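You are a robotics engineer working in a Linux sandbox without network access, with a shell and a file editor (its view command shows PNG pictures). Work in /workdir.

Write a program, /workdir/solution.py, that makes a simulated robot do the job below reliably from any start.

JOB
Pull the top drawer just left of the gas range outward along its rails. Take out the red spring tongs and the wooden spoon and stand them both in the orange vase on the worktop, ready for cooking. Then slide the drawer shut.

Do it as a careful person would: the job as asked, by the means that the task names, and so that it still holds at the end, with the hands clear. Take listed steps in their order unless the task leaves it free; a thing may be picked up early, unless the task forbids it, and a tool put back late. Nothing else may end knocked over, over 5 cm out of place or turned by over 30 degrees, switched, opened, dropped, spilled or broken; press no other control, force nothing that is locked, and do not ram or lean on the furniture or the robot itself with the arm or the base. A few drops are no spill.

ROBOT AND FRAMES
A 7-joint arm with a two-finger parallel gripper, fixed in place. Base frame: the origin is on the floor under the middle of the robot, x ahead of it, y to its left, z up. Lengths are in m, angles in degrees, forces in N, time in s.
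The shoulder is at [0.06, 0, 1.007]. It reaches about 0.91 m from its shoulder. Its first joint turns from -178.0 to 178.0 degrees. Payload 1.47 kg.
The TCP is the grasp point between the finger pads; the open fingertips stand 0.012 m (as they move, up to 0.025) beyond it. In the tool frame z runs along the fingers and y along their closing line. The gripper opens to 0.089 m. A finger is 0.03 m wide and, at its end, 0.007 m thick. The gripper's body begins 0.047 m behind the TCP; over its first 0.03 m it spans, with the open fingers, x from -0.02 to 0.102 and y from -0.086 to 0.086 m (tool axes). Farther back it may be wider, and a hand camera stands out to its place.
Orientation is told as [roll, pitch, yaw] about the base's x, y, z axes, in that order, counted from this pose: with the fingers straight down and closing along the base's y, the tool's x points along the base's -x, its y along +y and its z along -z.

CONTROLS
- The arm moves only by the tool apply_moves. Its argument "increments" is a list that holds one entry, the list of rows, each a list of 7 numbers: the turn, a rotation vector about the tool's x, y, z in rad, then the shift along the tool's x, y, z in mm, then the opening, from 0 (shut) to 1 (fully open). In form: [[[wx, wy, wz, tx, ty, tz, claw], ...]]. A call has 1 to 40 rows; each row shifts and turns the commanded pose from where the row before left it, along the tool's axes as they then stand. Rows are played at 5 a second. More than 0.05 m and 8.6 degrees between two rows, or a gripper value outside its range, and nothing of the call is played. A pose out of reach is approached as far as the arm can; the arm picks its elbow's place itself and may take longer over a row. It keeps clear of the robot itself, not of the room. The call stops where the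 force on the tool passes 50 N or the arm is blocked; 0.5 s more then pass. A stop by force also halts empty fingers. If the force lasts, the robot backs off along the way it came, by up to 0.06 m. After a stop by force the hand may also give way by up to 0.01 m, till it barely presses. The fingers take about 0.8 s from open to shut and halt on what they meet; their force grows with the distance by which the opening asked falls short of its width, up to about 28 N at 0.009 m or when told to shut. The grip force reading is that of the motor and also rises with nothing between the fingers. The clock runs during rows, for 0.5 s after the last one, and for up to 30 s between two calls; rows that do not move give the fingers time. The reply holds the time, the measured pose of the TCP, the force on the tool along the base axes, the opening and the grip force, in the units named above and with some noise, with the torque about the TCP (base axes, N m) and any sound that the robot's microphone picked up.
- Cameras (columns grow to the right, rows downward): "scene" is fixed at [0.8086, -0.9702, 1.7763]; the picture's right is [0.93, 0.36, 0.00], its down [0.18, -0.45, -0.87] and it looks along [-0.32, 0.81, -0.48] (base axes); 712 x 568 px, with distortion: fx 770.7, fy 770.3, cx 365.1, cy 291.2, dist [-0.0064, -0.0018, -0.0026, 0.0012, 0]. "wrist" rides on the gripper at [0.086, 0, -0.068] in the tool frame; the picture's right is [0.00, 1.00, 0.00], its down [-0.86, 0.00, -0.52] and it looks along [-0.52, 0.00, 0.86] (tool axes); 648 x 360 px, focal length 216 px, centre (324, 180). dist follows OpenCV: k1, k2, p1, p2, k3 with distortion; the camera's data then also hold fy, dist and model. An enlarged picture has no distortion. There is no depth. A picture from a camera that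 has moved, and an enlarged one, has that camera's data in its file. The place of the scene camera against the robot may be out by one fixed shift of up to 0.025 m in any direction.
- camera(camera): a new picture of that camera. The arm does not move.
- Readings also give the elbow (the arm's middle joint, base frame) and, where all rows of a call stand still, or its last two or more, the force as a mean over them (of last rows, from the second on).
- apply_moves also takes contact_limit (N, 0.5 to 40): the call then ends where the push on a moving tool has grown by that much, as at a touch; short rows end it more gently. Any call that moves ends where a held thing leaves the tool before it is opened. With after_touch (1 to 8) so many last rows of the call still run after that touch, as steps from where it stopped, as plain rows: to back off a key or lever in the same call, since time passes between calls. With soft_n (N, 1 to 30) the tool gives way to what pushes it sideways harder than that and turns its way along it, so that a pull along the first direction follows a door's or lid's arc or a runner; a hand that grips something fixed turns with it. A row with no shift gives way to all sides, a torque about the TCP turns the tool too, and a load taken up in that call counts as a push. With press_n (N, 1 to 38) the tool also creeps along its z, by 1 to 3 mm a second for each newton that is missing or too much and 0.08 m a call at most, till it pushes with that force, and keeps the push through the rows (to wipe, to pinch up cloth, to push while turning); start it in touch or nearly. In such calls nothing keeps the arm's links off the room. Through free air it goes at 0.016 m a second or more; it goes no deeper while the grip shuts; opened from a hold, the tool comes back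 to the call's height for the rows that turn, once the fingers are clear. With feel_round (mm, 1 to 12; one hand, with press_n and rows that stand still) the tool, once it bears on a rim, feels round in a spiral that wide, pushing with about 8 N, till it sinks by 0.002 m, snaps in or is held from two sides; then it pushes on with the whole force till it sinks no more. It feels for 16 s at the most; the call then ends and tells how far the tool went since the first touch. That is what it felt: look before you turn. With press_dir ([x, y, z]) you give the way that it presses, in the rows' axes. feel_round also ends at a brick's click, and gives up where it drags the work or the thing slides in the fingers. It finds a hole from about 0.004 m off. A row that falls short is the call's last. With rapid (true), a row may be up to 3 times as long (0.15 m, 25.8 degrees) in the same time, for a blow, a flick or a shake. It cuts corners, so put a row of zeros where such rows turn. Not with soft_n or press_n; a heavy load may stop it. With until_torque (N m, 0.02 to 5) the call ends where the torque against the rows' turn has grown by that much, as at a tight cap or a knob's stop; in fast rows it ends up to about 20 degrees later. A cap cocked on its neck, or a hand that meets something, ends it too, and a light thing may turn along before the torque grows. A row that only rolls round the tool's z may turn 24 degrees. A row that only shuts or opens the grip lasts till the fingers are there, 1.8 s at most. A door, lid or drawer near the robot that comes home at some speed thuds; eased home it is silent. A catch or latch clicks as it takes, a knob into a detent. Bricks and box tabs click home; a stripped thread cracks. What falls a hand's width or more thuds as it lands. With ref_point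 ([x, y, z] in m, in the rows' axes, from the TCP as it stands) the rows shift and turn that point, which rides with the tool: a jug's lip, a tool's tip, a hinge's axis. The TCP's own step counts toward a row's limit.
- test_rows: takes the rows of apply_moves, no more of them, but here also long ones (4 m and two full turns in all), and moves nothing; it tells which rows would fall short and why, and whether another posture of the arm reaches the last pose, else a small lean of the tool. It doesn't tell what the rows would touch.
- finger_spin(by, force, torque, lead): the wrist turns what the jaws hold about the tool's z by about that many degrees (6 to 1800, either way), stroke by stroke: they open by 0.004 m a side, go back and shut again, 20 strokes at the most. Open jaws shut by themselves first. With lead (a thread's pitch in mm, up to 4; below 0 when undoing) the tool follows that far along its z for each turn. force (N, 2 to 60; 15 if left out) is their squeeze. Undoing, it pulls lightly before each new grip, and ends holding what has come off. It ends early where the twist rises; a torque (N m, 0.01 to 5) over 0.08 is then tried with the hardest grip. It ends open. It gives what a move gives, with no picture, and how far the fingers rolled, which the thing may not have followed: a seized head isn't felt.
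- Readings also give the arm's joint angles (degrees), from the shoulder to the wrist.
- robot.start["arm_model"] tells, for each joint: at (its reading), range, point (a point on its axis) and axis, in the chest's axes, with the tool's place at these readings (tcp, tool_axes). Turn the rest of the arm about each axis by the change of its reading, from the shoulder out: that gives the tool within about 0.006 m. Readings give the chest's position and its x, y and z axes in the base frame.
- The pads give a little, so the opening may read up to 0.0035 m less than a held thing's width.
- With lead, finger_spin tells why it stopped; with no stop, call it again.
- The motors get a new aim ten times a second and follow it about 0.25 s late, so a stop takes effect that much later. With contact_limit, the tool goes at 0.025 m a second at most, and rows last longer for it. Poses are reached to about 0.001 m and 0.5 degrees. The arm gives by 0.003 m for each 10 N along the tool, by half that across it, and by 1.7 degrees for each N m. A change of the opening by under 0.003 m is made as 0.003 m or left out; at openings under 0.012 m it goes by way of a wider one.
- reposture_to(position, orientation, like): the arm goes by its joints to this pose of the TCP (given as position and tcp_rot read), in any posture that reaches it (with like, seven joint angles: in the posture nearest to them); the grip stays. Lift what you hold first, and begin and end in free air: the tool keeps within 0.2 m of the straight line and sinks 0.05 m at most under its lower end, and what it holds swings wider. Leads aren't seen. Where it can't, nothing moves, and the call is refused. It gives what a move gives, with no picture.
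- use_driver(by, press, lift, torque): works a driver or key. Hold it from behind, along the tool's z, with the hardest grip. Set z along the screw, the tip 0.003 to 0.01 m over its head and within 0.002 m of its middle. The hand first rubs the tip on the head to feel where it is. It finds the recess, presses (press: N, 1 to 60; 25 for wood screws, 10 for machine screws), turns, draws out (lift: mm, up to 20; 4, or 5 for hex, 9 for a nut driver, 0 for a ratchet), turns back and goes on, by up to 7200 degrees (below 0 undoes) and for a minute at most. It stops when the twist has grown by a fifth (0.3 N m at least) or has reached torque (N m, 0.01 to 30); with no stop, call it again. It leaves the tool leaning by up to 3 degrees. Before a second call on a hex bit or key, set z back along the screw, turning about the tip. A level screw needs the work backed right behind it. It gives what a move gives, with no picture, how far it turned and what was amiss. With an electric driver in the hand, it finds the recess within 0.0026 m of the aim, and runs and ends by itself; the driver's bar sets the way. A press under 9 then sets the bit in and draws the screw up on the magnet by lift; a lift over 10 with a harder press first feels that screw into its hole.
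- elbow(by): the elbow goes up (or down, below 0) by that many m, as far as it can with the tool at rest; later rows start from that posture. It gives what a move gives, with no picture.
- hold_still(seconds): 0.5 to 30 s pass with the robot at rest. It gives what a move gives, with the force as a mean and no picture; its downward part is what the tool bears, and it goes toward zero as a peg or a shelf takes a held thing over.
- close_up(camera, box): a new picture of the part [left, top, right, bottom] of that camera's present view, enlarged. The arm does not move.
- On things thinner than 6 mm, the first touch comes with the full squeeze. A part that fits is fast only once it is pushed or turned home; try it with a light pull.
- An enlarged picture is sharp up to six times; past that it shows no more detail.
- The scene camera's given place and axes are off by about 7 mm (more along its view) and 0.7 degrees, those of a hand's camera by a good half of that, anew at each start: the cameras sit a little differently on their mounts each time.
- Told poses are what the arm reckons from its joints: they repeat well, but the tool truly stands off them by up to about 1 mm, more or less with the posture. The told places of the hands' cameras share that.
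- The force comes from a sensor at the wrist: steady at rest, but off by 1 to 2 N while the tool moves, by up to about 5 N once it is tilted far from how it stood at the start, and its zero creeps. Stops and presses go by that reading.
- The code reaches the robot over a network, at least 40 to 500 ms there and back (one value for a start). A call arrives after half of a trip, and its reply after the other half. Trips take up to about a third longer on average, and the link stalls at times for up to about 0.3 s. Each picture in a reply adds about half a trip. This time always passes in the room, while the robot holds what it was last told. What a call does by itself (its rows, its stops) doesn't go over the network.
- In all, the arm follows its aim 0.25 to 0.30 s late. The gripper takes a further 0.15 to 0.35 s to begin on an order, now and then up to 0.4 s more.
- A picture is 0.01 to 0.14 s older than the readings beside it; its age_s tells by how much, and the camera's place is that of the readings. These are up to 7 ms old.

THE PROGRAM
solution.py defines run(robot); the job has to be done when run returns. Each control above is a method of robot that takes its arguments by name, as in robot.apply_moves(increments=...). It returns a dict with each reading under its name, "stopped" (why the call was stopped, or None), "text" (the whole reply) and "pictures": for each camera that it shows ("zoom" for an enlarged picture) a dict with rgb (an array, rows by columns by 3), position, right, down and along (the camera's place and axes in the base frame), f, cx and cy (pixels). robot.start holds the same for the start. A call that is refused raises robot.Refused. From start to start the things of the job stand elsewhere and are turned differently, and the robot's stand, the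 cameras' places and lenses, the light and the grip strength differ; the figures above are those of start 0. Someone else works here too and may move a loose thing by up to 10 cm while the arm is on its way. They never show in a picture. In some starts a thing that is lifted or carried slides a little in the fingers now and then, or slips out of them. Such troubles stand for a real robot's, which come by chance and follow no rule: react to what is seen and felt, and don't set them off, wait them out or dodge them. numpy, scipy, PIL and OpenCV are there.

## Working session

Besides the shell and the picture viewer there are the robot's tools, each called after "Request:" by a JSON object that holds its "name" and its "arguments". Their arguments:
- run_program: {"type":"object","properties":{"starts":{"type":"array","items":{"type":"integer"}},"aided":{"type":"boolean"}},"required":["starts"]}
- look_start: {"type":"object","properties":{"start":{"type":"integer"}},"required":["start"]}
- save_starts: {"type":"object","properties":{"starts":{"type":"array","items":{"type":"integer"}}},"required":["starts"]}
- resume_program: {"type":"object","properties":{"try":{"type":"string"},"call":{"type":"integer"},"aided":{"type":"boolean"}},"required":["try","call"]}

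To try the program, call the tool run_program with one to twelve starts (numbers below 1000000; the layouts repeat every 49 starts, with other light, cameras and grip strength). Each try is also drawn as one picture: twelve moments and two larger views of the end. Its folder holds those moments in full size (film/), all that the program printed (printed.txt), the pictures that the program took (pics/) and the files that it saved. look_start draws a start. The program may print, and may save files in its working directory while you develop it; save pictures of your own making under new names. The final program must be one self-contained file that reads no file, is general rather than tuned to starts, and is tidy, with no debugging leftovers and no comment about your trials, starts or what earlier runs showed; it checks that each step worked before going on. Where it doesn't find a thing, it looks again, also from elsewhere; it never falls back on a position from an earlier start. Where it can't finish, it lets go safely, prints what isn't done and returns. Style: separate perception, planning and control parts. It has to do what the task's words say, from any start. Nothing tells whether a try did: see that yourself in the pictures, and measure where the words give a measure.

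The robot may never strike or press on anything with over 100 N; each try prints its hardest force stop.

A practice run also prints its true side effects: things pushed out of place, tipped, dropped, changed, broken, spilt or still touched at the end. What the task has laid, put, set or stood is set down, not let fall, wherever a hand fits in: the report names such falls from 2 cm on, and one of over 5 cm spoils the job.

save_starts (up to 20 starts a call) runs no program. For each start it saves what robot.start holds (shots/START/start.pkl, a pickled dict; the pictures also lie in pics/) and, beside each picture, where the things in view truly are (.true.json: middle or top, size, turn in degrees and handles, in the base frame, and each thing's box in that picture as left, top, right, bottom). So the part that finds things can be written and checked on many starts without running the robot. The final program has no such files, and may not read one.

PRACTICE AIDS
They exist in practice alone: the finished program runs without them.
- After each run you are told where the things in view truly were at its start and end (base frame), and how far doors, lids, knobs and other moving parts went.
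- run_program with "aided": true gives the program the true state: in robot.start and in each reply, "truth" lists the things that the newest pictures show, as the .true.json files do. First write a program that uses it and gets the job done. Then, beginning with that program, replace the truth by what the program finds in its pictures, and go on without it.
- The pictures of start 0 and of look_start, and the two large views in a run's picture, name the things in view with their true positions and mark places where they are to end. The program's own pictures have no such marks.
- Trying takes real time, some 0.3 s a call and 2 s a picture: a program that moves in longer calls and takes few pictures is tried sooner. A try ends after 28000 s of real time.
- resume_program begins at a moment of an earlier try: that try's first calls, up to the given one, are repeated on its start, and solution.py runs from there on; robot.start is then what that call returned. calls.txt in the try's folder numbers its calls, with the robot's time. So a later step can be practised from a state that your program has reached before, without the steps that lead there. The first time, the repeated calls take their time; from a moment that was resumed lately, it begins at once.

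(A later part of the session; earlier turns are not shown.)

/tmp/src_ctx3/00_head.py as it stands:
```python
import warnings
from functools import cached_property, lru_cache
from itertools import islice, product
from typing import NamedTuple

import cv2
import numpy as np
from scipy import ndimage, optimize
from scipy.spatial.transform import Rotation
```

```bash
cd /workdir && ls -la . src dev && cat build.sh && wc -l src/*.py && cat src/00_head.py src/10_geometry.py src/20_models.py
```

```text
.:
total 168
drwxr-xr-x  8 agent agent   4096 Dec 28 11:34 .
drwxr-xr-x 22 root  root    4096 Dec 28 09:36 ..
-rwxr-xr-x  1 agent agent    187 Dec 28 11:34 build.sh
drwxr-xr-x  2 agent agent   4096 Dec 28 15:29 dev
-rw-r--r--  1 agent agent    799 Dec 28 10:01 layouts.py
drwxr-xr-x  2 agent agent   4096 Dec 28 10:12 pics
drwxr-xr-x 50 agent agent   4096 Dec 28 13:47 runs
drwxr-xr-x 51 agent agent   4096 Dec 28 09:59 shots
-rw-r--r--  1 agent agent 117947 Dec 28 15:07 solution.py
drwxr-xr-x  2 agent agent   4096 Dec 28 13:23 src
drwxr-xr-x  3 agent agent   4096 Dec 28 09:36 start0
-rw-r--r--  1 agent agent    859 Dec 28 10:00 tab.py

dev:
total 120
drwxr-xr-x 2 agent agent 4096 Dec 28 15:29 .
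drwxr-xr-x 8 agent agent 4096 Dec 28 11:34 ..
-rw-r--r-- 1 agent agent 2199 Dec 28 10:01 base.py
-rw-r--r-- 1 agent agent 1272 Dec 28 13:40 cases.py
-rw-r--r-- 1 agent agent 3061 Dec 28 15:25 data.py
-rw-r--r-- 1 agent agent 1170 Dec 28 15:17 hovers.py
-rw-r--r-- 1 agent agent 2076 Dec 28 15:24 hovlib.py
-rw-r--r-- 1 agent agent 2139 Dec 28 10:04 kin0.py
-rw-r--r-- 1 agent agent 1586 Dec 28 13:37 lib.py
-rw-r--r-- 1 agent agent  612 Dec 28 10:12 mont.py
-rw-r--r-- 1 agent agent  872 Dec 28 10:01 p1.py
-rw-r--r-- 1 agent agent  812 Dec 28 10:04 p2.py
-rw-r--r-- 1 agent agent  971 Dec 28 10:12 p3.py
-rw-r--r-- 1 agent agent 1348 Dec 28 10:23 p4.py
-rw-r--r-- 1 agent agent 2087 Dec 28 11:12 p5.py
-rw-r--r-- 1 agent agent 1112 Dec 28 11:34 p6.py
-rw-r--r-- 1 agent agent 6401 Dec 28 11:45 p7.py
-rw-r--r-- 1 agent agent 4513 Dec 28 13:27 p8.py
-rw-r--r-- 1 agent agent 4251 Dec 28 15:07 p9.py
-rw-r--r-- 1 agent agent  954 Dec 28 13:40 plan_all.py
-rw-r--r-- 1 agent agent 1021 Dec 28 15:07 replay.py
-rw-r--r-- 1 agent agent 1506 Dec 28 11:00 spy.py
-rw-r--r-- 1 agent agent 1074 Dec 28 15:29 stands.py
-rw-r--r-- 1 agent agent  629 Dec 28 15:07 states.py
-rw-r--r-- 1 agent agent 1876 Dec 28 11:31 survey.json
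-rw-r--r-- 1 agent agent 1097 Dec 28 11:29 survey.py
-rw-r--r-- 1 agent agent  677 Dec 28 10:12 tri.py

src:
total 144
drwxr-xr-x 2 agent agent  4096 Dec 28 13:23 .
drwxr-xr-x 8 agent agent  4096 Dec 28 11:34 ..
-rw-r--r-- 1 agent agent   488 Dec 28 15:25 00_head.py
-rw-r--r-- 1 agent agent  4532 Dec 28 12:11 10_geometry.py
-rw-r--r-- 1 agent agent 14440 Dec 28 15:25 20_models.py
-rw-r--r-- 1 agent agent 10990 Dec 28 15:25 30_view.py
-rw-r--r-- 1 agent agent  7915 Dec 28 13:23 32_room.py
-rw-r--r-- 1 agent agent 15655 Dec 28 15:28 34_things.py
-rw-r--r-- 1 agent agent  9793 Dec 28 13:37 40_motion.py
-rw-r--r-- 1 agent agent  3450 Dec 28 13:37 42_views.py
-rw-r--r-- 1 agent agent  3809 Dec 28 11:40 45_drawer_plans.py
-rw-r--r-- 1 agent agent 21689 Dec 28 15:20 47_utensil_plans.py
-rw-r--r-- 1 agent agent  5328 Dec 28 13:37 60_control.py
-rw-r--r-- 1 agent agent 19865 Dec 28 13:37 70_job.py
#!/bin/bash
# usage: build.sh [dev files...]  -> solution.py
cd /workdir; cat src/*.py "$@" > solution.py; python -c "import ast;ast.parse(open('solution.py').read())"; wc -l solution.py
    17 src/00_head.py
   123 src/10_geometry.py
   301 src/20_models.py
   219 src/30_view.py
   136 src/32_room.py
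   283 src/34_things.py
   186 src/40_motion.py
    62 src/42_views.py
    74 src/45_drawer_plans.py
   406 src/47_utensil_plans.py
   115 src/60_control.py
   415 src/70_job.py
  2337 total
"""Opens the drawer left of the range, stands the tongs and the wooden spoon in the vase, and shuts the drawer.

The file goes from geometry and models through perception and planning to control.
"""

import warnings
from functools import cached_property, lru_cache, partial
from itertools import islice, product
from typing import NamedTuple

import cv2
import numpy as np
from scipy import ndimage
from scipy.optimize import least_squares
from scipy.spatial.transform import Rotation


# ======================================================================
# Geometry
# ======================================================================

UP = np.array([0.0, 0.0, 1.0])
FINGERS_DOWN = np.diag([-1.0, 1.0, -1.0])
FAR = 0.12


class Trouble(Exception):
    """A step of the job could not be done."""


class Mishap(Exception):
    """Something did not go as planned; the step can be tried again."""


def unit(vector):
    vector = np.asarray(vector, float)
    return vector / np.linalg.norm(vector, axis=-1, keepdims=True)


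def turn(rotation_vector):
    return Rotation.from_rotvec(rotation_vector).as_matrix()


def turn_between(first, second):
    """Rotation vector, in base axes, that carries one set of axes into the other."""
    return Rotation.from_matrix(second @ first.T).as_rotvec()


def heading(angle):
    return np.array([np.cos(angle), np.sin(angle), 0.0])


def tool_axes(z, x):
    """Axes with the fingers along z and the camera side as near to x as can be."""
    z = unit(z)
    x = unit(np.asarray(x, float) - z * (z @ x))
    return np.column_stack([x, np.cross(z, x), z])


class Pose(NamedTuple):
    p: np.ndarray
    R: np.ndarray

    def shifted(self, shift):
        return Pose(self.p + shift, self.R)

    def backed(self, distance):
        return Pose(self.p - distance * self.R[:, 2], self.R)

    def to_base(self, points):
        return np.asarray(points) @ self.R.T + self.p

    def to_local(self, points):
        return (np.asarray(points) - self.p) @ self.R

    def carry(self, pose):
        """A pose that is told in this frame, told in the base frame."""
        return Pose(self.to_base(pose.p), self.R @ pose.R)

    def inverse(self):
        return Pose(-self.p @ self.R, self.R.T)

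    def place(self, spheres):
        return np.column_stack([self.to_base(spheres[:, :3]), spheres[:, 3]])


def stacked(poses):
    """The positions and the axes of a list of poses, or of a list of such lists, as two arrays."""
    parts = poses if isinstance(poses[0], Pose) else [stacked(path) for path in poses]
    return np.array([part[0] for part in parts]), np.array([part[1] for part in parts])


def between(first, second, count):
    """Evenly spaced poses after the first, up to and including the second."""
    shares = np.arange(1, count + 1) / count
    turns = turn(shares[:, None] * turn_between(first.R, second.R))
    return [Pose(first.p + share * (second.p - first.p), rotation @ first.R)
            for share, rotation in zip(shares, turns)]


def subdivide(poses, step=0.03, angle=8.0):
    """The same path with no step longer than the given shift and turn."""
    path = [poses[0]]
    for first, second in zip(poses, poses[1:]):
        length = np.linalg.norm(second.p - first.p) / step
        swing = np.degrees(np.linalg.norm(turn_between(first.R, second.R))) / angle
        path += between(first, second, int(max(1, np.ceil(max(length, swing) - 1e-6))))
    return path


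def beads(start, end, radius, spacing=0.9):
    """Spheres, as rows of x, y, z and radius, that fill a rod."""
    start, end = np.asarray(start, float), np.asarray(end, float)
    count = int(np.ceil(np.linalg.norm(end - start) / (spacing * radius))) + 1
    return np.column_stack([np.linspace(start, end, count), np.full(count, radius)])


def box_gaps(points, boxes):
    """Signed distance from each point to the nearest box, up to FAR; boxes are (low, high) corners."""
    nearest = np.full(points.shape[:-1], FAR, np.float32)
    axes = [np.ascontiguousarray(points[..., i], np.float32) for i in range(3)]
    least, most = np.array([(axis.min() - FAR, axis.max() + FAR) for axis in axes]).T
    for low, high in np.asarray(boxes, np.float32):
        if (low > most).any() or (high < least).any():
            continue
        x, y, z = (np.maximum(low[i] - axes[i], axes[i] - high[i]) for i in range(3))
        inside = np.minimum(np.maximum(np.maximum(x, y), z), 0)
        outside = np.sqrt(np.maximum(x, 0) ** 2 + np.maximum(y, 0) ** 2 + np.maximum(z, 0) ** 2)
        np.minimum(nearest, inside + outside, out=nearest)
    return nearest


def sphere_gaps(points, others, radii):
    """Distance from each point to the nearest of the other spheres."""
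    points, others = points.astype(np.float32), others.astype(np.float32)
    squares = ((points ** 2).sum(-1)[..., :, None] + (others ** 2).sum(-1)[..., None, :]
               - 2 * points @ np.swapaxes(others, -1, -2))
    return (np.sqrt(np.maximum(squares, 0)) - radii.astype(np.float32)).min(-1)


# ======================================================================
# Models of the robot and the kitchen
# ======================================================================

FULL_OPENING = 0.089
WRIST_REACH = 0.645
CAMERA_PLACE = np.array([0.086, 0.0, -0.068])
WRIST_AXES = np.array([[0.0, -0.856, -0.517], [1.0, 0.0, 0.0], [0.0, -0.517, 0.856]])
WRIST_FOCAL, WRIST_SIZE = 216.0, (648, 360)

# Shapes of the links, from the shoulder, with all joints at zero.
LINK_SHAPES = [
    beads((0, 0, -0.23), (0, 0, -0.11), 0.058),
    beads((0, 0, -0.06), (0, 0, 0), 0.058),
    np.vstack([beads((0, 0.07, 0), (0, 0.07, 0.12), 0.055), beads((0, 0.02, 0.14), (0, 0, 0.17), 0.055)]),
    beads((0.01, 0.01, 0.22), (0.052, 0.02, 0.293), 0.057),
    np.vstack([beads((0.052, -0.06, 0.293), (-0.025, -0.05, 0.37), 0.053),
               beads((-0.025, -0.02, 0.40), (-0.025, 0, 0.46), 0.050)]),
    np.vstack([beads((-0.025, 0, 0.49), (-0.025, -0.02, 0.53), 0.044),
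               beads((-0.025, -0.045, 0.56), (-0.025, -0.055, 0.635), 0.044)]),
    np.vstack([beads((-0.025, 0, 0.635), (-0.06, 0, 0.645), 0.046),
               beads((-0.101, 0, 0.625), (-0.101, 0, 0.71), 0.044)]),
]
STAND_BOXES = [((-0.145, -0.125, 0.69), (0.162, 0.215, 0.742)), ((-0.09, -0.09, 0.0), (0.09, 0.09, 0.70))]
ARM_COLUMN = np.array([0.06, 0.0, 0.066])
MAST = np.vstack([beads((-0.094, 0.17, 0.75), (-0.094, 0.17, 1.48), 0.034),
                  beads((-0.085, 0.115, 1.525), (-0.065, 0.215, 1.525), 0.06)])


def fingertip_reach(width):
    """How far the fingertips stand beyond the TCP at this opening."""
    return np.sqrt(0.055 ** 2 - (width / 2 - 0.009) ** 2) - 0.0295


@lru_cache(maxsize=None)
def hand_shape(width):
    """The gripper and its camera as spheres in the tool frame."""
    half, tip = width / 2, fingertip_reach(width)
    swing = np.arcsin((half - 0.009) / 0.055) + np.radians(21)
    parts = [beads((0, -0.026, -0.072), (0, 0.026, -0.072), 0.029),
             beads((0, -0.017, -0.10), (0, 0.017, -0.10), 0.038),
             beads((0, -0.008, -0.135), (0, 0.008, -0.135), 0.042),
             beads((-0.041, 0, -0.088), (-0.041, 0, -0.104), 0.023),
             beads((0.045, 0, -0.108), (0.075, 0, -0.086), 0.011, 1.5),
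             [[0.091, 0, -0.077, 0.022], [0, -0.052, -0.163, 0.013]]]
    for side in (-1, 1):
        for x in (-0.01, 0.01):
            parts.append(beads((x, side * (half + 0.0035), tip - 0.005),
                               (x, side * (half + 0.007), tip - 0.034), 0.005, 2.0))
        parts.append([[0, side * (half + 0.012), tip - 0.045, 0.012],
                      [0, side * (half + 0.024), tip - 0.060, 0.011],
                      [0, side * (0.035 + 0.0515 * np.sin(swing)), 0.0515 * np.cos(swing) - 0.091, 0.010]])
    return np.vstack(parts)


class Arm:
    """Kinematics; every method takes many postures at once, in radians."""

    def __init__(self, start):
        model = start["arm_model"]
        chest = Pose(np.array(start["chest position"]), np.array(start["chest axes"]).T)
        self.limits = np.radians(model["range"])
        self._define(chest.to_base(model["point"]), unit(np.array(model["axis"]) @ chest.R.T),
                     Pose(chest.to_base(model["tcp"]), chest.R @ np.array(model["tool_axes"]).T))
        upright = -np.radians(model["at"])[None]
        points, axes, tcp, frame = self._chain(upright)[:4]
        self._define(points[0], axes[0], Pose(tcp[0], frame[0]))
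        self.shoulder = self.points[0]
        self.radii = np.concatenate([shape[:, 3] for shape in LINK_SHAPES])
        self.link_of = np.concatenate([np.full(len(shape), i) for i, shape in enumerate(LINK_SHAPES)])

    def _define(self, points, axes, tool):
        self.points, self.axes, self.tool = points, axes, tool
        self.cross = np.array([np.cross(np.eye(3), axis) for axis in axes])
        self.cross2 = self.cross @ self.cross

    def _chain(self, q):
        rotation, shift = np.broadcast_to(np.eye(3), (len(q), 3, 3)), np.zeros((len(q), 3))
        points, axes, links = [], [], []
        sines, versines = np.sin(q)[..., None, None], 1 - np.cos(q)[..., None, None]
        for i in range(7):
            links.append((rotation, shift))
            points.append(rotation @ self.points[i] + shift)
            axes.append(rotation @ self.axes[i])
            rotation = rotation @ (np.eye(3) + sines[:, i] * self.cross[i] + versines[:, i] * self.cross2[i])
            shift = points[i] - rotation @ self.points[i]
        return np.stack(points, 1), np.stack(axes, 1), rotation @ self.tool.p + shift, rotation @ self.tool.R, links

    def tool_at(self, q):
        return self._chain(np.atleast_2d(q))[2:4]

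    def pose_at(self, q):
        tcp, frame = self.tool_at(q)
        return Pose(tcp[0], frame[0])

    def shape_at(self, q):
        """Centres of the links' spheres, with the tool's position and axes."""
        _, _, tcp, frame, links = self._chain(q)
        centres = [(shape[:, :3] + self.shoulder) @ rotation.transpose(0, 2, 1) + shift[:, None]
                   for shape, (rotation, shift) in zip(LINK_SHAPES, links)]
        return np.concatenate(centres, 1), tcp, frame

    def may_reach(self, pose):
        """A quick test that rules out poses which would put the wrist too far from the shoulder."""
        wrist, shoulder = self.tool.to_local(self.points[5]), pose.to_local(self.shoulder)
        return np.hypot(np.hypot(*shoulder[:2]) - np.hypot(*wrist[:2]), shoulder[2] - wrist[2]) < WRIST_REACH

    def margin(self, q):
        """Distance to the nearest joint limit."""
        return np.minimum(q - self.limits[:, 0], self.limits[:, 1] - q).min(-1)

    def solve(self, p, R, q, rounds, margin=0.0):
        """Least-motion inverse kinematics from the postures q; also tells which ones arrived."""
        q = np.array(q, float)
        for round_ in range(rounds + 1):
            points, axes, tcp, frame, _ = self._chain(q)
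            twist = 0.5 * np.cross(frame, np.broadcast_to(R, frame.shape), axis=1).sum(2)
            facing = np.einsum("...ij,...ij->...", frame, R) > 1
            twist[~facing] = unit(twist[~facing] + 1e-6)
            error = np.concatenate([p - tcp, 0.3 * twist], 1)
            size = np.linalg.norm(error, axis=1)
            if round_ == rounds or size.max() < 2e-4:
                return q, size < 1.5e-3
            jacobian = np.concatenate([np.cross(axes, tcp[:, None] - points), 0.3 * axes], 2)
            normal = jacobian.transpose(0, 2, 1) @ jacobian + 5e-5 * np.eye(6)
            change = (jacobian @ np.linalg.solve(normal, error[..., None]))[..., 0]
            change *= np.minimum(1, 0.5 / (np.abs(change).max(1, keepdims=True) + 1e-9))
            q = np.clip(q + change, self.limits[:, 0] + margin, self.limits[:, 1] - margin)

    def track(self, p, R, q):
        """The postures that the arm takes along tool paths p[path, step], and where it keeps up."""
        postures, kept = [], []
        for step in range(p.shape[1]):
            reached, arrived = self.solve(p[:, step], R[:, step], q, 3)
            kept.append(arrived & (np.abs(reached - q).max(1) < 0.45))
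            postures.append(reached)
            q = reached
        return np.stack(postures, 1), np.stack(kept, 1)


# The kitchen's furniture is told in its own axes: u into the worktop, v to the left and z up,
# from the point on the floor under the middle of the shut drawer's handle.
WORKTOP_Z = 0.914
WORKTOP_EDGE_U = 0.008
WORKTOP_END_V = -0.213
PLINTH_Z = 0.10
BAR_Z, BAR_RADIUS, BAR_HALF = 0.788, 0.006, 0.096
FRONT_U, FRONT_TOP_Z, FRONT_HALF = (0.035, 0.052), 0.870, 0.212
TRAY_U, TRAY_HALF, TRAY_FLOOR_Z, TRAY_TOP_Z = 0.064, 0.168, 0.732, 0.838
DRAWER_TRAVEL = 0.40

FURNITURE = {
    "cupboards": ((0.030, -0.22, 0.0), (0.70, 0.90, 0.70)),
    "neighbouring drawer": ((0.030, 0.185, 0.0), (0.70, 0.90, 0.89)),
    "worktop": ((0.008, -0.215, 0.880), (0.70, 1.50, 0.914)),
    "door handles": ((-0.010, 0.14, 0.48), (0.04, 0.29, 0.70)),
    "gloves over the edge": ((-0.060, 0.31, 0.77), (0.20, 0.62, 0.945)),
    "side run of cupboards": ((-1.60, 0.80, 0.0), (0.70, 1.50, 0.96)),
    "range": ((-0.020, -1.00, 0.0), (0.70, -0.215, 0.955)),
    "oven handle": ((-0.095, -1.00, 0.72), (0.0, -0.225, 0.82)),
    "burner knobs": ((-0.060, -1.00, 0.82), (0.0, -0.28, 0.91)),
    "back guard": ((0.540, -1.00, 0.9), (0.70, -0.215, 1.22)),
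    "wall": ((0.650, -1.00, 0.9), (0.90, 1.50, 2.4)),
    "kettle": ((0.440, 0.40, 0.9), (0.66, 0.70, 1.21)),
    "wall cupboards": ((0.333, -0.22, 1.370), (0.70, 1.50, 2.4)),
    "wall cupboard handles": ((0.295, 0.18, 1.40), (0.34, 0.70, 1.65)),
    "hood": ((0.110, -1.00, 1.455), (0.70, -0.20, 2.4)),
}
DRAWER_PARTS = {
    "bar": [((-BAR_RADIUS, -BAR_HALF, BAR_Z - BAR_RADIUS), (BAR_RADIUS, BAR_HALF, BAR_Z + BAR_RADIUS))],
    "front": [((FRONT_U[0], -FRONT_HALF, 0.71), (FRONT_U[1], FRONT_HALF, FRONT_TOP_Z))],
    "walls": [((FRONT_U[1], -0.181, 0.72), (TRAY_U, 0.181, TRAY_TOP_Z)),
              ((FRONT_U[1], TRAY_HALF, 0.72), (0.58, 0.181, TRAY_TOP_Z)),
              ((FRONT_U[1], -0.181, 0.72), (0.58, -TRAY_HALF, TRAY_TOP_Z))],
    "floor": [((FRONT_U[1], -0.181, 0.715), (0.58, 0.181, TRAY_FLOOR_Z))],
}

VASE_HEIGHT = 0.171
VASE_TOP_Z = WORKTOP_Z + VASE_HEIGHT
VASE_PROFILE = np.array([(0.0, 0.037), (0.02, 0.050), (0.04, 0.059), (0.06, 0.0625), (0.08, 0.058), (0.10, 0.0485),
                         (0.12, 0.039), (0.138, 0.034), (0.155, 0.037), (0.171, 0.042)])
VASE_NECK_Z, VASE_FLOOR_Z = WORKTOP_Z + 0.138, WORKTOP_Z + 0.005


class Kind(NamedTuple):
    """A utensil, told from its thin end: x runs toward its head and z is up as it lies.

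    Its axis lies at the height rest, and passes the vase's neck at the distance prop from its middle.
    """
    name: str
    length: float
    rest: float
    prop: float
    balance: float
    shape: np.ndarray


TONGS_SPLAY = 0.104


def tongs_spread(x):
    """How far each arm of the open tongs stands from their middle."""
    return 0.0047 + TONGS_SPLAY * x


def tongs_shape():
    parts = [[[0.008, 0, 0, 0.008], [0.0225, 0, -0.005, 0.010], [0.0225, 0, 0.005, 0.010]]]
    for side, (first, last, half) in product((-1, 1), ((0.04, 0.228, 0.006), (0.238, 0.276, 0.011))):
        parts += [beads((first, side * tongs_spread(first), z), (last, side * tongs_spread(last), z), 0.004, 4.0)
                  for z in (-half, half)]
    return np.vstack(parts)


SPOON = Kind("wooden spoon", 0.299, 0.007, 0.023, 0.18, np.vstack(
    [beads((0.006, 0, 0), (0.22, 0, 0), 0.006, 2.0)]
    + [[0.257 + 0.034 * np.cos(angle), 0.016 * np.sin(angle), 0.001, 0.008] for angle in np.arange(12) * np.pi / 6]))
TONGS = Kind("tongs", 0.281, 0.015, 0.013, 0.13, tongs_shape())
TURNER = Kind("turner", 0.327, 0.010, 0.024, 0.15, np.vstack(
    [beads((0.01, 0, 0), (0.115, 0, 0), 0.010, 1.5), beads((0.125, 0, 0.002), (0.23, 0, 0.002), 0.006, 2.5)]
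    + [beads((0.24, y, -0.002), (0.32, y, -0.002), 0.008, 2.5) for y in (-0.03, -0.01, 0.01, 0.03)]))


class Thing(NamedTuple):
    """A utensil at its place; level and support are those of one that lies."""
    kind: Kind
    pose: Pose

    @classmethod
    def lying(cls, kind, middle, angle, level):
        axes = turn(angle * UP)
        return cls(kind, Pose(np.array([middle[0], middle[1], level + kind.rest]) - kind.length / 2 * axes[:, 0], axes))

    @property
    def level(self):
        return self.pose.p[2] - self.kind.rest

    @property
    def support(self):
        return "worktop" if self.level > TRAY_TOP_Z else "floor"

    @property
    def ends(self):
        return self.pose.to_base([(0, 0, 0), (self.kind.length, 0, 0)])

    @property
    def spheres(self):
        return self.pose.place(self.kind.shape)


class Kitchen:
    """Where the furniture stands, how far the drawer is out and what else is in the way."""

    def __init__(self, place, vase, doubt=0.0):
        self.vase, self.doubt = vase, doubt
        self.pull = 0.0
        self.lying, self.standing = {}, {}
        self.snags = np.zeros((0, 4))
        self.move_to(place)

    def move_to(self, place):
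        """Sets the place of the furniture: x, y and angle."""
        self.place, self.angle = np.array(place), place[2]
        self.u, self.v = heading(self.angle), heading(self.angle + np.pi / 2)
        self.frame = Pose(np.array([place[0], place[1], 0.0]), np.column_stack([self.u, self.v, UP]))

    def move_vase(self, vase):
        """Sets the vase's place and takes along what stands in it."""
        shift, self.vase = vase - self.vase, vase
        self.standing = {name: Thing(thing.kind, thing.pose.shifted(shift)) for name, thing in self.standing.items()}
        self.snags = self.snags + [*shift, 0]

    def at(self, u, v, z):
        return self.frame.to_base([u, v, z])

    def vase_gaps(self, points):
        """Distance to the vase, taken as solid."""
        out = np.linalg.norm(points[..., :2] - self.vase[:2], axis=-1)
        height = points[..., 2] - WORKTOP_Z
        levels = np.linspace(0, VASE_HEIGHT, 10)
        radii = np.interp(levels, *VASE_PROFILE.T)
        gaps = np.hypot(np.maximum(out[..., None] - radii, 0), height[..., None] - levels).min(-1)
        return np.where(height < VASE_HEIGHT, np.minimum(gaps, out - np.interp(height, *VASE_PROFILE.T)), gaps)

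    def gaps(self, points, pull=None, ignore=()):
        """Distance from points[posture, sphere] to the nearest thing that is not to be touched."""
        local = self.frame.to_local(points)
        gaps = box_gaps(local, [box for name, box in FURNITURE.items() if name not in ignore])
        local[..., 0] += np.reshape(self.pull if pull is None else pull, (-1, 1))
        boxes = [box for name, part in DRAWER_PARTS.items() if name not in ignore for box in part]
        gaps = np.minimum(gaps, box_gaps(local, boxes))
        if "vase" not in ignore:
            near = np.linalg.norm(points[..., :2] - self.vase[:2], axis=-1) < 0.17
            gaps[near] = np.minimum(gaps[near], self.vase_gaps(points[near]))
        for name, thing in {**self.lying, **self.standing}.items():
            if name not in ignore:
                spheres = thing.spheres
                near = ((points > spheres[:, :3].min(0) - 0.07) & (points < spheres[:, :3].max(0) + 0.07)).all(-1)
                gaps[near] = np.minimum(gaps[near], sphere_gaps(points[near], spheres[:, :3], spheres[:, 3]))
        return gaps - self.doubt * (gaps < FAR)
```

```bash
cd /workdir && cat src/70_job.py
```

```text
# ======================================================================
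# Control: the job
# ======================================================================

class Job:
    """The steps of the job, each with its checks and its way of recovering."""

    def __init__(self, robot):
        self.hand = Hand(robot)
        self.cameras = Cameras(robot, self.hand)
        self.home = self.hand.q
        self.kitchen = self.motion = None

    # ------------------------------------------------------------------ moving about

    def insist(self, went_well, complaint=None):
        if not went_well:
            raise Mishap(complaint or self.hand.stopped)

    def go_to(self, posture):
        way = self.motion.route(self.hand.q, posture, hand_shape(self.hand.width))
        self.insist(way, "there is no clear way")
        self.insist(self.hand.swing(way))

    def rest_of(self, way):
        """The poses of a way that are still ahead of the tool."""
        nearest = int(np.argmin([np.linalg.norm(pose.p - self.hand.pose.p) for pose in way]))
        return way[min(nearest + 1, len(way) - 1):]

    def finish_way(self, way):
        """Goes on to the end of a way, whatever stopped the hand before."""
        return any(self.hand.glide(self.rest_of(way), step=0.02) for _ in range(2))

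    def tour(self, lookouts):
        """Takes the hand camera to each of the lookouts that it can reach, pausing there."""
        for eyes, points in lookouts:
            frame = self.kitchen.frame
            way = plan_view(self.motion, self.hand.q, frame.to_base(eyes), frame.to_base(points), self.hand.width)
            if way and self.hand.swing(way):
                yield

    def withdraw(self):
        """Takes the hand back to where it started, clear of everything."""
        try:
            self.go_to(self.home)
        except Mishap as mishap:
            print("The arm stays where it is:", mishap)

    # ------------------------------------------------------------------ finding things

    def survey(self):
        """Finds the furniture and the vase: roughly from afar, then exactly from over the worktop's corner."""
        for angle in np.radians([0, -35, 35]):
            if angle:
                self.hand.swing([self.hand.q, self.home + angle * np.eye(7)[0]])
            views = [self.cameras.scene(), self.cameras.wrist()]
            vase = next((vase for vase in map(find_vase, views) if vase is not None), None)
            if vase is not None:
                self.kitchen = Kitchen(find_kitchen(views, vase)[0], vase, doubt=0.05)
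                self.motion = Motion(self.hand.arm, self.kitchen, views[0].camera.p)
                if self.measure_kitchen():
                    self.cameras.scene_offset = scene_camera_offset(views[0], self.kitchen.vase)
                    return
                self.withdraw()
        raise Trouble("the worktop with the vase was not found")

    def measure_kitchen(self):
        kitchen, lookouts = self.kitchen, corner_lookouts(self.kitchen)
        vase_seen = edges_seen = False
        for _ in self.tour(lookouts):
            calibrated = self.cameras.calibrate_wrist()
            view = self.cameras.wrist()
            vase, match = fit_vase(view, kitchen.vase, 0.1)
            if match > 0.5:
                kitchen.vase, vase_seen = vase, True
            view.cover_vase(kitchen.vase)
            place, clarity = fit_kitchen(view, kitchen.place, 0.06)
            if clarity.min() > 0.4:
                kitchen.move_to(place)
                kitchen.doubt, edges_seen = 0.0, True
                if calibrated and match > 0.5 and kitchen.frame.to_local(view.camera.p)[0] > 0.025:
                    break
        return vase_seen and edges_seen

    def track_vase(self, view):
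        """Follows the vase in a picture; tells how far it has moved, or None if it does not show."""
        vase, match = fit_vase(view, self.kitchen.vase, 0.01)
        if match < 0.5:
            vase, match = fit_vase(view, self.kitchen.vase, 0.12)
        if match < 0.5:
            return None
        moved = np.linalg.norm(vase - self.kitchen.vase)
        if moved > 0.004:
            self.kitchen.move_vase(vase)
        return moved

    def look_over(self, support, wanted):
        """Notes what lies in the drawer or on the worktop, looking from more places while something is missing."""
        kitchen = self.kitchen
        before = {name: thing for name, thing in kitchen.lying.items() if thing.support == support}
        elsewhere = (set(kitchen.lying) - set(before) - {wanted.name}) | set(kitchen.standing)
        if support == "floor":
            kinds, lookouts = (TONGS, SPOON, TURNER), drawer_lookouts(kitchen)
        else:
            kinds, lookouts = (TONGS, SPOON), worktop_lookouts(kitchen, before.get(wanted.name))
        kinds = [kind for kind in kinds if kind.name not in elsewhere]
        needed = {kind.name for kind in kinds if support == "floor" or kind is wanted}
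        views, found = [], {}
        for _ in self.tour(lookouts):
            views.append(self.cameras.wrist())
            if support == "floor":
                kitchen.pull = measure_pull(views[-1], kitchen, 0.03) or kitchen.pull
            views[-1].cover_kitchen(kitchen)
            found = find_each(kinds, views, lambda views, kind: find_lying(views, kind, kitchen, support))
            if needed <= set(found) or (wanted.name in found and len(views) > 1):
                break
        if wanted.name in before:
            del kitchen.lying[wanted.name]
        kitchen.lying.update(found)
        return found.get(wanted.name)

    def find(self, kind):
        """The utensil as it lies now: looked for first where it was last, then everywhere else."""
        self.track_vase(self.cameras.scene(self.kitchen.vase))
        self.hand.set_width(FULL_OPENING)
        last = self.kitchen.lying.get(kind.name)
        for support in ("worktop", "floor") if last and last.support == "worktop" else ("floor", "worktop"):
            thing = self.look_over(support, kind)
            if thing:
                return thing
        raise Trouble(f"the {kind.name} cannot be found")

    def check_vase(self):
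        """Notes how the utensils that were stood in the vase stand now, and forgets any that is not there."""
        kitchen, found = self.kitchen, {}
        kinds = [kind for kind in (TONGS, SPOON) if kind.name in kitchen.standing]
        self.hand.set_width(FULL_OPENING)
        views = []
        for _ in self.tour(vase_lookouts(kitchen, self.hand.arm.shoulder)):
            pair = [self.cameras.scene(kitchen.vase), self.cameras.wrist()]
            if self.track_vase(pair[0]) is None:
                self.track_vase(pair[1])
            for view in pair:
                view.cover_vase(kitchen.vase)
            views += pair
            found = find_each(kinds, views, lambda views, kind: find_standing(views, kind, kitchen.vase))
            if len(found) == len(kinds):
                break
        if views:
            kitchen.standing = found

    # ------------------------------------------------------------------ the drawer

    def open_drawer(self):
        self.slide_drawer(min(DRAWER_TRAVEL - 0.01, widest_pull(self.kitchen, 0.004)))
        if self.kitchen.pull < 0.08:
            raise Trouble("the drawer would not open")

    def shut_drawer(self):
        self.slide_drawer(0.0)
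        if self.kitchen.pull > 0:
            raise Trouble("the drawer would not shut")

    def slide_drawer(self, goal):
        """Slides the drawer to the goal by its handle, or by its front board where the handle is out of reach."""
        kitchen, hand = self.kitchen, self.hand
        for _ in range(6):
            if abs(kitchen.pull - goal) <= (0.015 if goal else 0):
                return
            plans = [plan_slide(self.motion, hand.q, bar_grips(kitchen), BAR_OPENING, goal, ("bar",))]
            if not plans[0] or abs(plans[0].goal - goal) > 0.01:
                plans.append(plan_slide(self.motion, hand.q, front_grips(kitchen), FRONT_OPENING, goal, ("front",)))
            plan = min(filter(None, plans), key=lambda plan: abs(plan.goal - goal), default=None)
            try:
                self.insist(plan, "no grip is within reach")
                self.slide_once(plan)
            except Mishap as mishap:
                print("The drawer:", mishap)

    def slide_once(self, plan):
        kitchen, hand = self.kitchen, self.hand
        hand.set_width(plan.opening)
        self.go_to(plan.posture)
        try:
            self.insist(hand.glide([plan.grip.backed(0.03)], step=0.02) and hand.glide([plan.grip], contact_limit=8))
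            hand.set_width(0)
            self.insist(0.007 < hand.width < plan.opening - 0.012, "it is not between the fingers")
            start, gripped = kitchen.pull, hand.pose
            lag = 0.004 * np.sign(plan.goal - start)
            slid = hand.glide([gripped.shifted((start - (plan.goal or 0.02) - lag) * kitchen.u)], step=0.016)
            home = slid and plan.goal == 0 and self.press_home()
            kitchen.pull = max(start + (gripped.p - hand.pose.p) @ kitchen.u - lag, 0.001)
            if home and kitchen.pull < 0.015:
                kitchen.pull = 0.0
        finally:
            hand.set_width(plan.opening)
            hand.glide([hand.pose.backed(0.07)])

    def press_home(self):
        """Eases the drawer in till it stops; True once a harder push takes it no farther."""
        hand = self.hand
        for attempt, force in enumerate((10, 16, 24, 32)):
            before = hand.pose.p
            stopped = not hand.shift(0.035 * self.kitchen.u, step=0.004, contact_limit=force)
            if attempt and stopped and (hand.pose.p - before) @ self.kitchen.u < 0.003:
                return True
        return False

    # ------------------------------------------------------------------ the utensils

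    def bring_to_vase(self, kind):
        """Moves the utensil, by as many grips as that takes, till it is seen standing in the vase."""
        planner, unplanned = UtensilPlanner(self.motion, kind), 0
        for _ in range(12):
            thing = self.find(kind)
            move = planner.next_move(self.hand.q, thing)
            if not move:
                unplanned += 1
                if unplanned == 2:
                    raise Trouble(f"no grip on the {kind.name} is within reach")
                continue
            try:
                self.carry_out(thing, move)
            except Mishap as mishap:
                print(f"The {kind.name}: {mishap}")
                planner.shun(move.grip)
                if self.hand.holding:
                    self.set_aside(thing, move.grip)
            if kind.name in self.kitchen.standing:
                return
        raise Trouble(f"the {kind.name} would not go into the vase")

    def carry_out(self, thing, move):
        self.take(thing, move)
        if not move.carry:
            return self.drag(move)
        self.lift(thing, move)
        if move.laid:
            return self.lay(move)
        self.stand(thing.kind, move)
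        self.check_vase()
        self.insist(thing.kind.name in self.kitchen.standing, "it does not stand in the vase")

    def take(self, thing, move):
        """Goes down to the utensil till the fingertips touch what it lies on, and closes the jaws."""
        hand, grip, way = self.hand, move.grip, move.pick.way_in
        hand.set_width(grip.opening)
        self.go_to(move.pick.first)
        self.insist(self.motion.can_follow(hand.q, way + move.pick.way_out, hand_shape(grip.opening)),
                    "the arm cannot follow the way")
        self.aim(thing, grip)
        try:
            self.insist(hand.glide(way[:-2], contact_limit=10))
            aside = self.aim(thing, grip)
            down = [pose.shifted(aside) for pose in way[-3:]]
            hand.glide([*down, down[-1].shifted(-0.005 * UP)], contact_limit=3)
            self.insist(hand.pose.p[2] < down[-1].p[2] + 0.005, "the fingers met something on their way down")
            hand.shift(0.0006 * UP)
            hand.set_width(0)
            self.check_hold(grip)
        except Mishap:
            hand.set_width(grip.opening)
            self.finish_way(way[::-1])
            raise
        del self.kitchen.lying[thing.kind.name]

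    def aim(self, thing, grip):
        """Checks that the utensil still lies where it was seen, and tells the shift that centres the jaws on it."""
        view, tongs = self.cameras.wrist(), self.kitchen.lying.get(TONGS.name)
        view.cover_kitchen(self.kitchen)
        if tongs and thing.kind is not TONGS:
            view.cover_tongs(tongs.pose)
        place = np.array([np.clip(grip.tool.p[0], 0, thing.kind.length), 0, 0])
        sighting = fit_lying(Matcher(thing.kind, [view]), thing, 0.008, place[0])
        if sighting.shown < 16:
            return np.zeros(3)
        along, across, _ = thing.pose.to_local(sighting.pose.to_base(place)) - place
        turned = np.linalg.norm(turn_between(thing.pose.R, sighting.pose.R))
        self.insist(sighting.sure and abs(along) < 0.018 and abs(across) < 0.008 and turned < 0.07,
                    "it does not lie where it was seen")
        aside = across * thing.pose.R[:, 1]
        return aside if grip_gap(self.motion, Thing(thing.kind, thing.pose.shifted(aside)), grip) > 0.002 else aside / 3

    def check_hold(self, grip):
        self.insist(0.4 * grip.width < self.hand.width < 1.3 * grip.width + 0.004, "it is not between the fingers")

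    def let_go(self, grip, laid, way_out):
        self.hand.set_width(grip.opening)
        self.finish_way(way_out)
        self.kitchen.lying[laid.kind.name] = laid

    def drag(self, move):
        self.hand.glide([pose.shifted(0.002 * UP) for pose in move.pick.way_out[1:]], contact_limit=8)
        self.let_go(move.grip, move.laid, move.pick.way_out + move.put.way_out)

    def lift(self, thing, move):
        """Lifts the utensil into free air; if it is caught on the way, puts it back."""
        hand, way = self.hand, move.pick.way_out
        if hand.glide(way[1:], contact_limit=10):
            return self.check_hold(move.grip)
        reason = hand.stopped
        hand.rest(0.5)
        if hand.holding:
            hand.glide(self.rest_of(way[::-1]), contact_limit=6)
            self.let_go(move.grip, thing, move.pick.way_in[::-1])
        else:
            self.finish_way(way)
        raise Mishap(reason)

    def carry(self, move):
        self.insist(self.hand.swing([self.hand.q, *move.carry[1:]]))
        self.insist(self.hand.holding, "it is not between the fingers")

    def lay(self, move):
        hand, way = self.hand, move.put.way_in
        self.carry(move)
        self.insist(self.motion.can_follow(hand.q, way, hand_shape(move.grip.width)), "the arm cannot follow the way")
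        if hand.glide(way[:-2], step=0.02):
            hand.glide([*way[-2:], way[-1].shifted(-0.008 * UP)], contact_limit=5)
        if hand.holding and hand.pose.p[2] > way[-1].p[2] + 0.015:
            self.finish_way(way[::-1])
            raise Mishap("something is in the way of laying it down")
        self.let_go(move.grip, move.laid, move.put.way_out)

    def held_now(self, kind, grip, scene):
        """The grip with the utensil's pose in it as the cameras show that."""
        tool, views = self.hand.pose, [scene, self.cameras.wrist()]
        for view in views:
            view.cover_kitchen(self.kitchen)
        sighting = fit_held(views, kind, tool, grip.held)
        if not sighting.sure:
            return grip
        held = tool.inverse().carry(sighting.pose)
        return grip._replace(held=held, tool=held.inverse())

    def set_aside(self, thing, grip):
        """Lays a utensil that is still in the hand on the worktop."""
        for _ in range(3):
            seen = self.held_now(thing.kind, grip, self.cameras.scene(self.kitchen.vase))
            move = next(filter(None, (lay_held(self.motion, self.hand.q, thing, option) for option in (seen, grip))), None)
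            try:
                self.insist(move, "there is no place to lay it")
                return self.lay(move)
            except Mishap as mishap:
                print(f"The {thing.kind.name}: {mishap}")
                if not self.hand.holding:
                    return
        raise Trouble(f"the {thing.kind.name} could not be laid down")

    def stand(self, kind, move):
        """Stands the held utensil in the vase, planning anew after each try that does not reach its floor."""
        gripped, self.kitchen.snags = move.grip, np.zeros((0, 4))
        for attempt in range(6):
            grip, done = self.try_to_stand(kind, move, gripped, 0.016 if attempt < 3 else 0.035)
            if done:
                return
            move = stand_held(self.motion, self.hand.q, kind, grip)
            self.insist(move, "it cannot be stood in the vase as it is held")
        raise Mishap("it does not reach the vase's floor")

    def try_to_stand(self, kind, move, gripped, tolerance):
        """One try at the vase; tells the grip as it was last seen, and whether the utensil was left standing."""
        hand, kitchen, grip, planned_vase = self.hand, self.kitchen, move.grip, self.kitchen.vase
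        self.carry(move)
        way = move.put.way_in
        moved = self.track_vase(self.cameras.scene(kitchen.vase))
        if (moved or 0) > 0.015 or not self.motion.can_follow(hand.q, way, hand_shape(grip.width)):
            return grip, False
        for _ in range(3):
            self.insist(hand.glide(self.rest_of(way[:HOVER_STEP + 1]), step=0.02))
            scene = self.cameras.scene(kitchen.vase)
            self.track_vase(scene)
            grip = self.held_now(kind, gripped, scene)
            way = [tool.carry(move.grip.held).shifted(kitchen.vase - planned_vase).carry(grip.held.inverse())
                   for tool in move.put.way_in]
            if not (self.motion.path_gap(way, hand_shape(grip.width)) > 0
                    and self.motion.can_follow(hand.q, way[HOVER_STEP:], hand_shape(grip.width))):
                return grip, False
            if np.linalg.norm(way[HOVER_STEP].to_base(grip.held.p) - hand.pose.to_base(grip.held.p)) < 0.01:
                break
        last = way[-1].carry(grip.held)
        hand.glide([*way[HOVER_STEP:], way[-1].shifted(-0.015 * last.R[:, 0])], contact_limit=3)
        self.insist(hand.holding, "it is not between the fingers")
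        grip = self.held_now(kind, gripped, self.cameras.scene(kitchen.vase))
        standing = hand.pose.carry(grip.held)
        passing = standing.p + standing.R[:, 0] * (VASE_NECK_Z - standing.p[2]) / standing.R[2, 0]
        if standing.p[2] < VASE_FLOOR_Z + tolerance and np.linalg.norm((passing - kitchen.vase)[:2]) < 0.033:
            hand.set_width(release_opening(kind, grip))
            kitchen.standing[kind.name] = Thing(kind, standing)
            away = move.put.way_out
            self.finish_way([hand.pose.shifted(pose.p - away[0].p) for pose in away])
            return grip, True
        kitchen.snags = np.vstack([kitchen.snags, [*standing.p, 0.008]])
        self.insist(self.finish_way(way[::-1]))
        return grip, False


def run(robot):
    job, undone = Job(robot), []

    def attempt(step, *arguments):
        try:
            step(*arguments)
            return True
        except Trouble as trouble:
            undone.append(str(trouble))
            return False

    if attempt(job.survey):
        if attempt(job.open_drawer):
            for kind in (TONGS, SPOON):
                attempt(job.bring_to_vase, kind)
        attempt(job.shut_drawer)
        job.withdraw()
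    print("Not done: " + "; ".join(undone) if undone else "Done: both utensils stand in the vase and the drawer is shut.")
```

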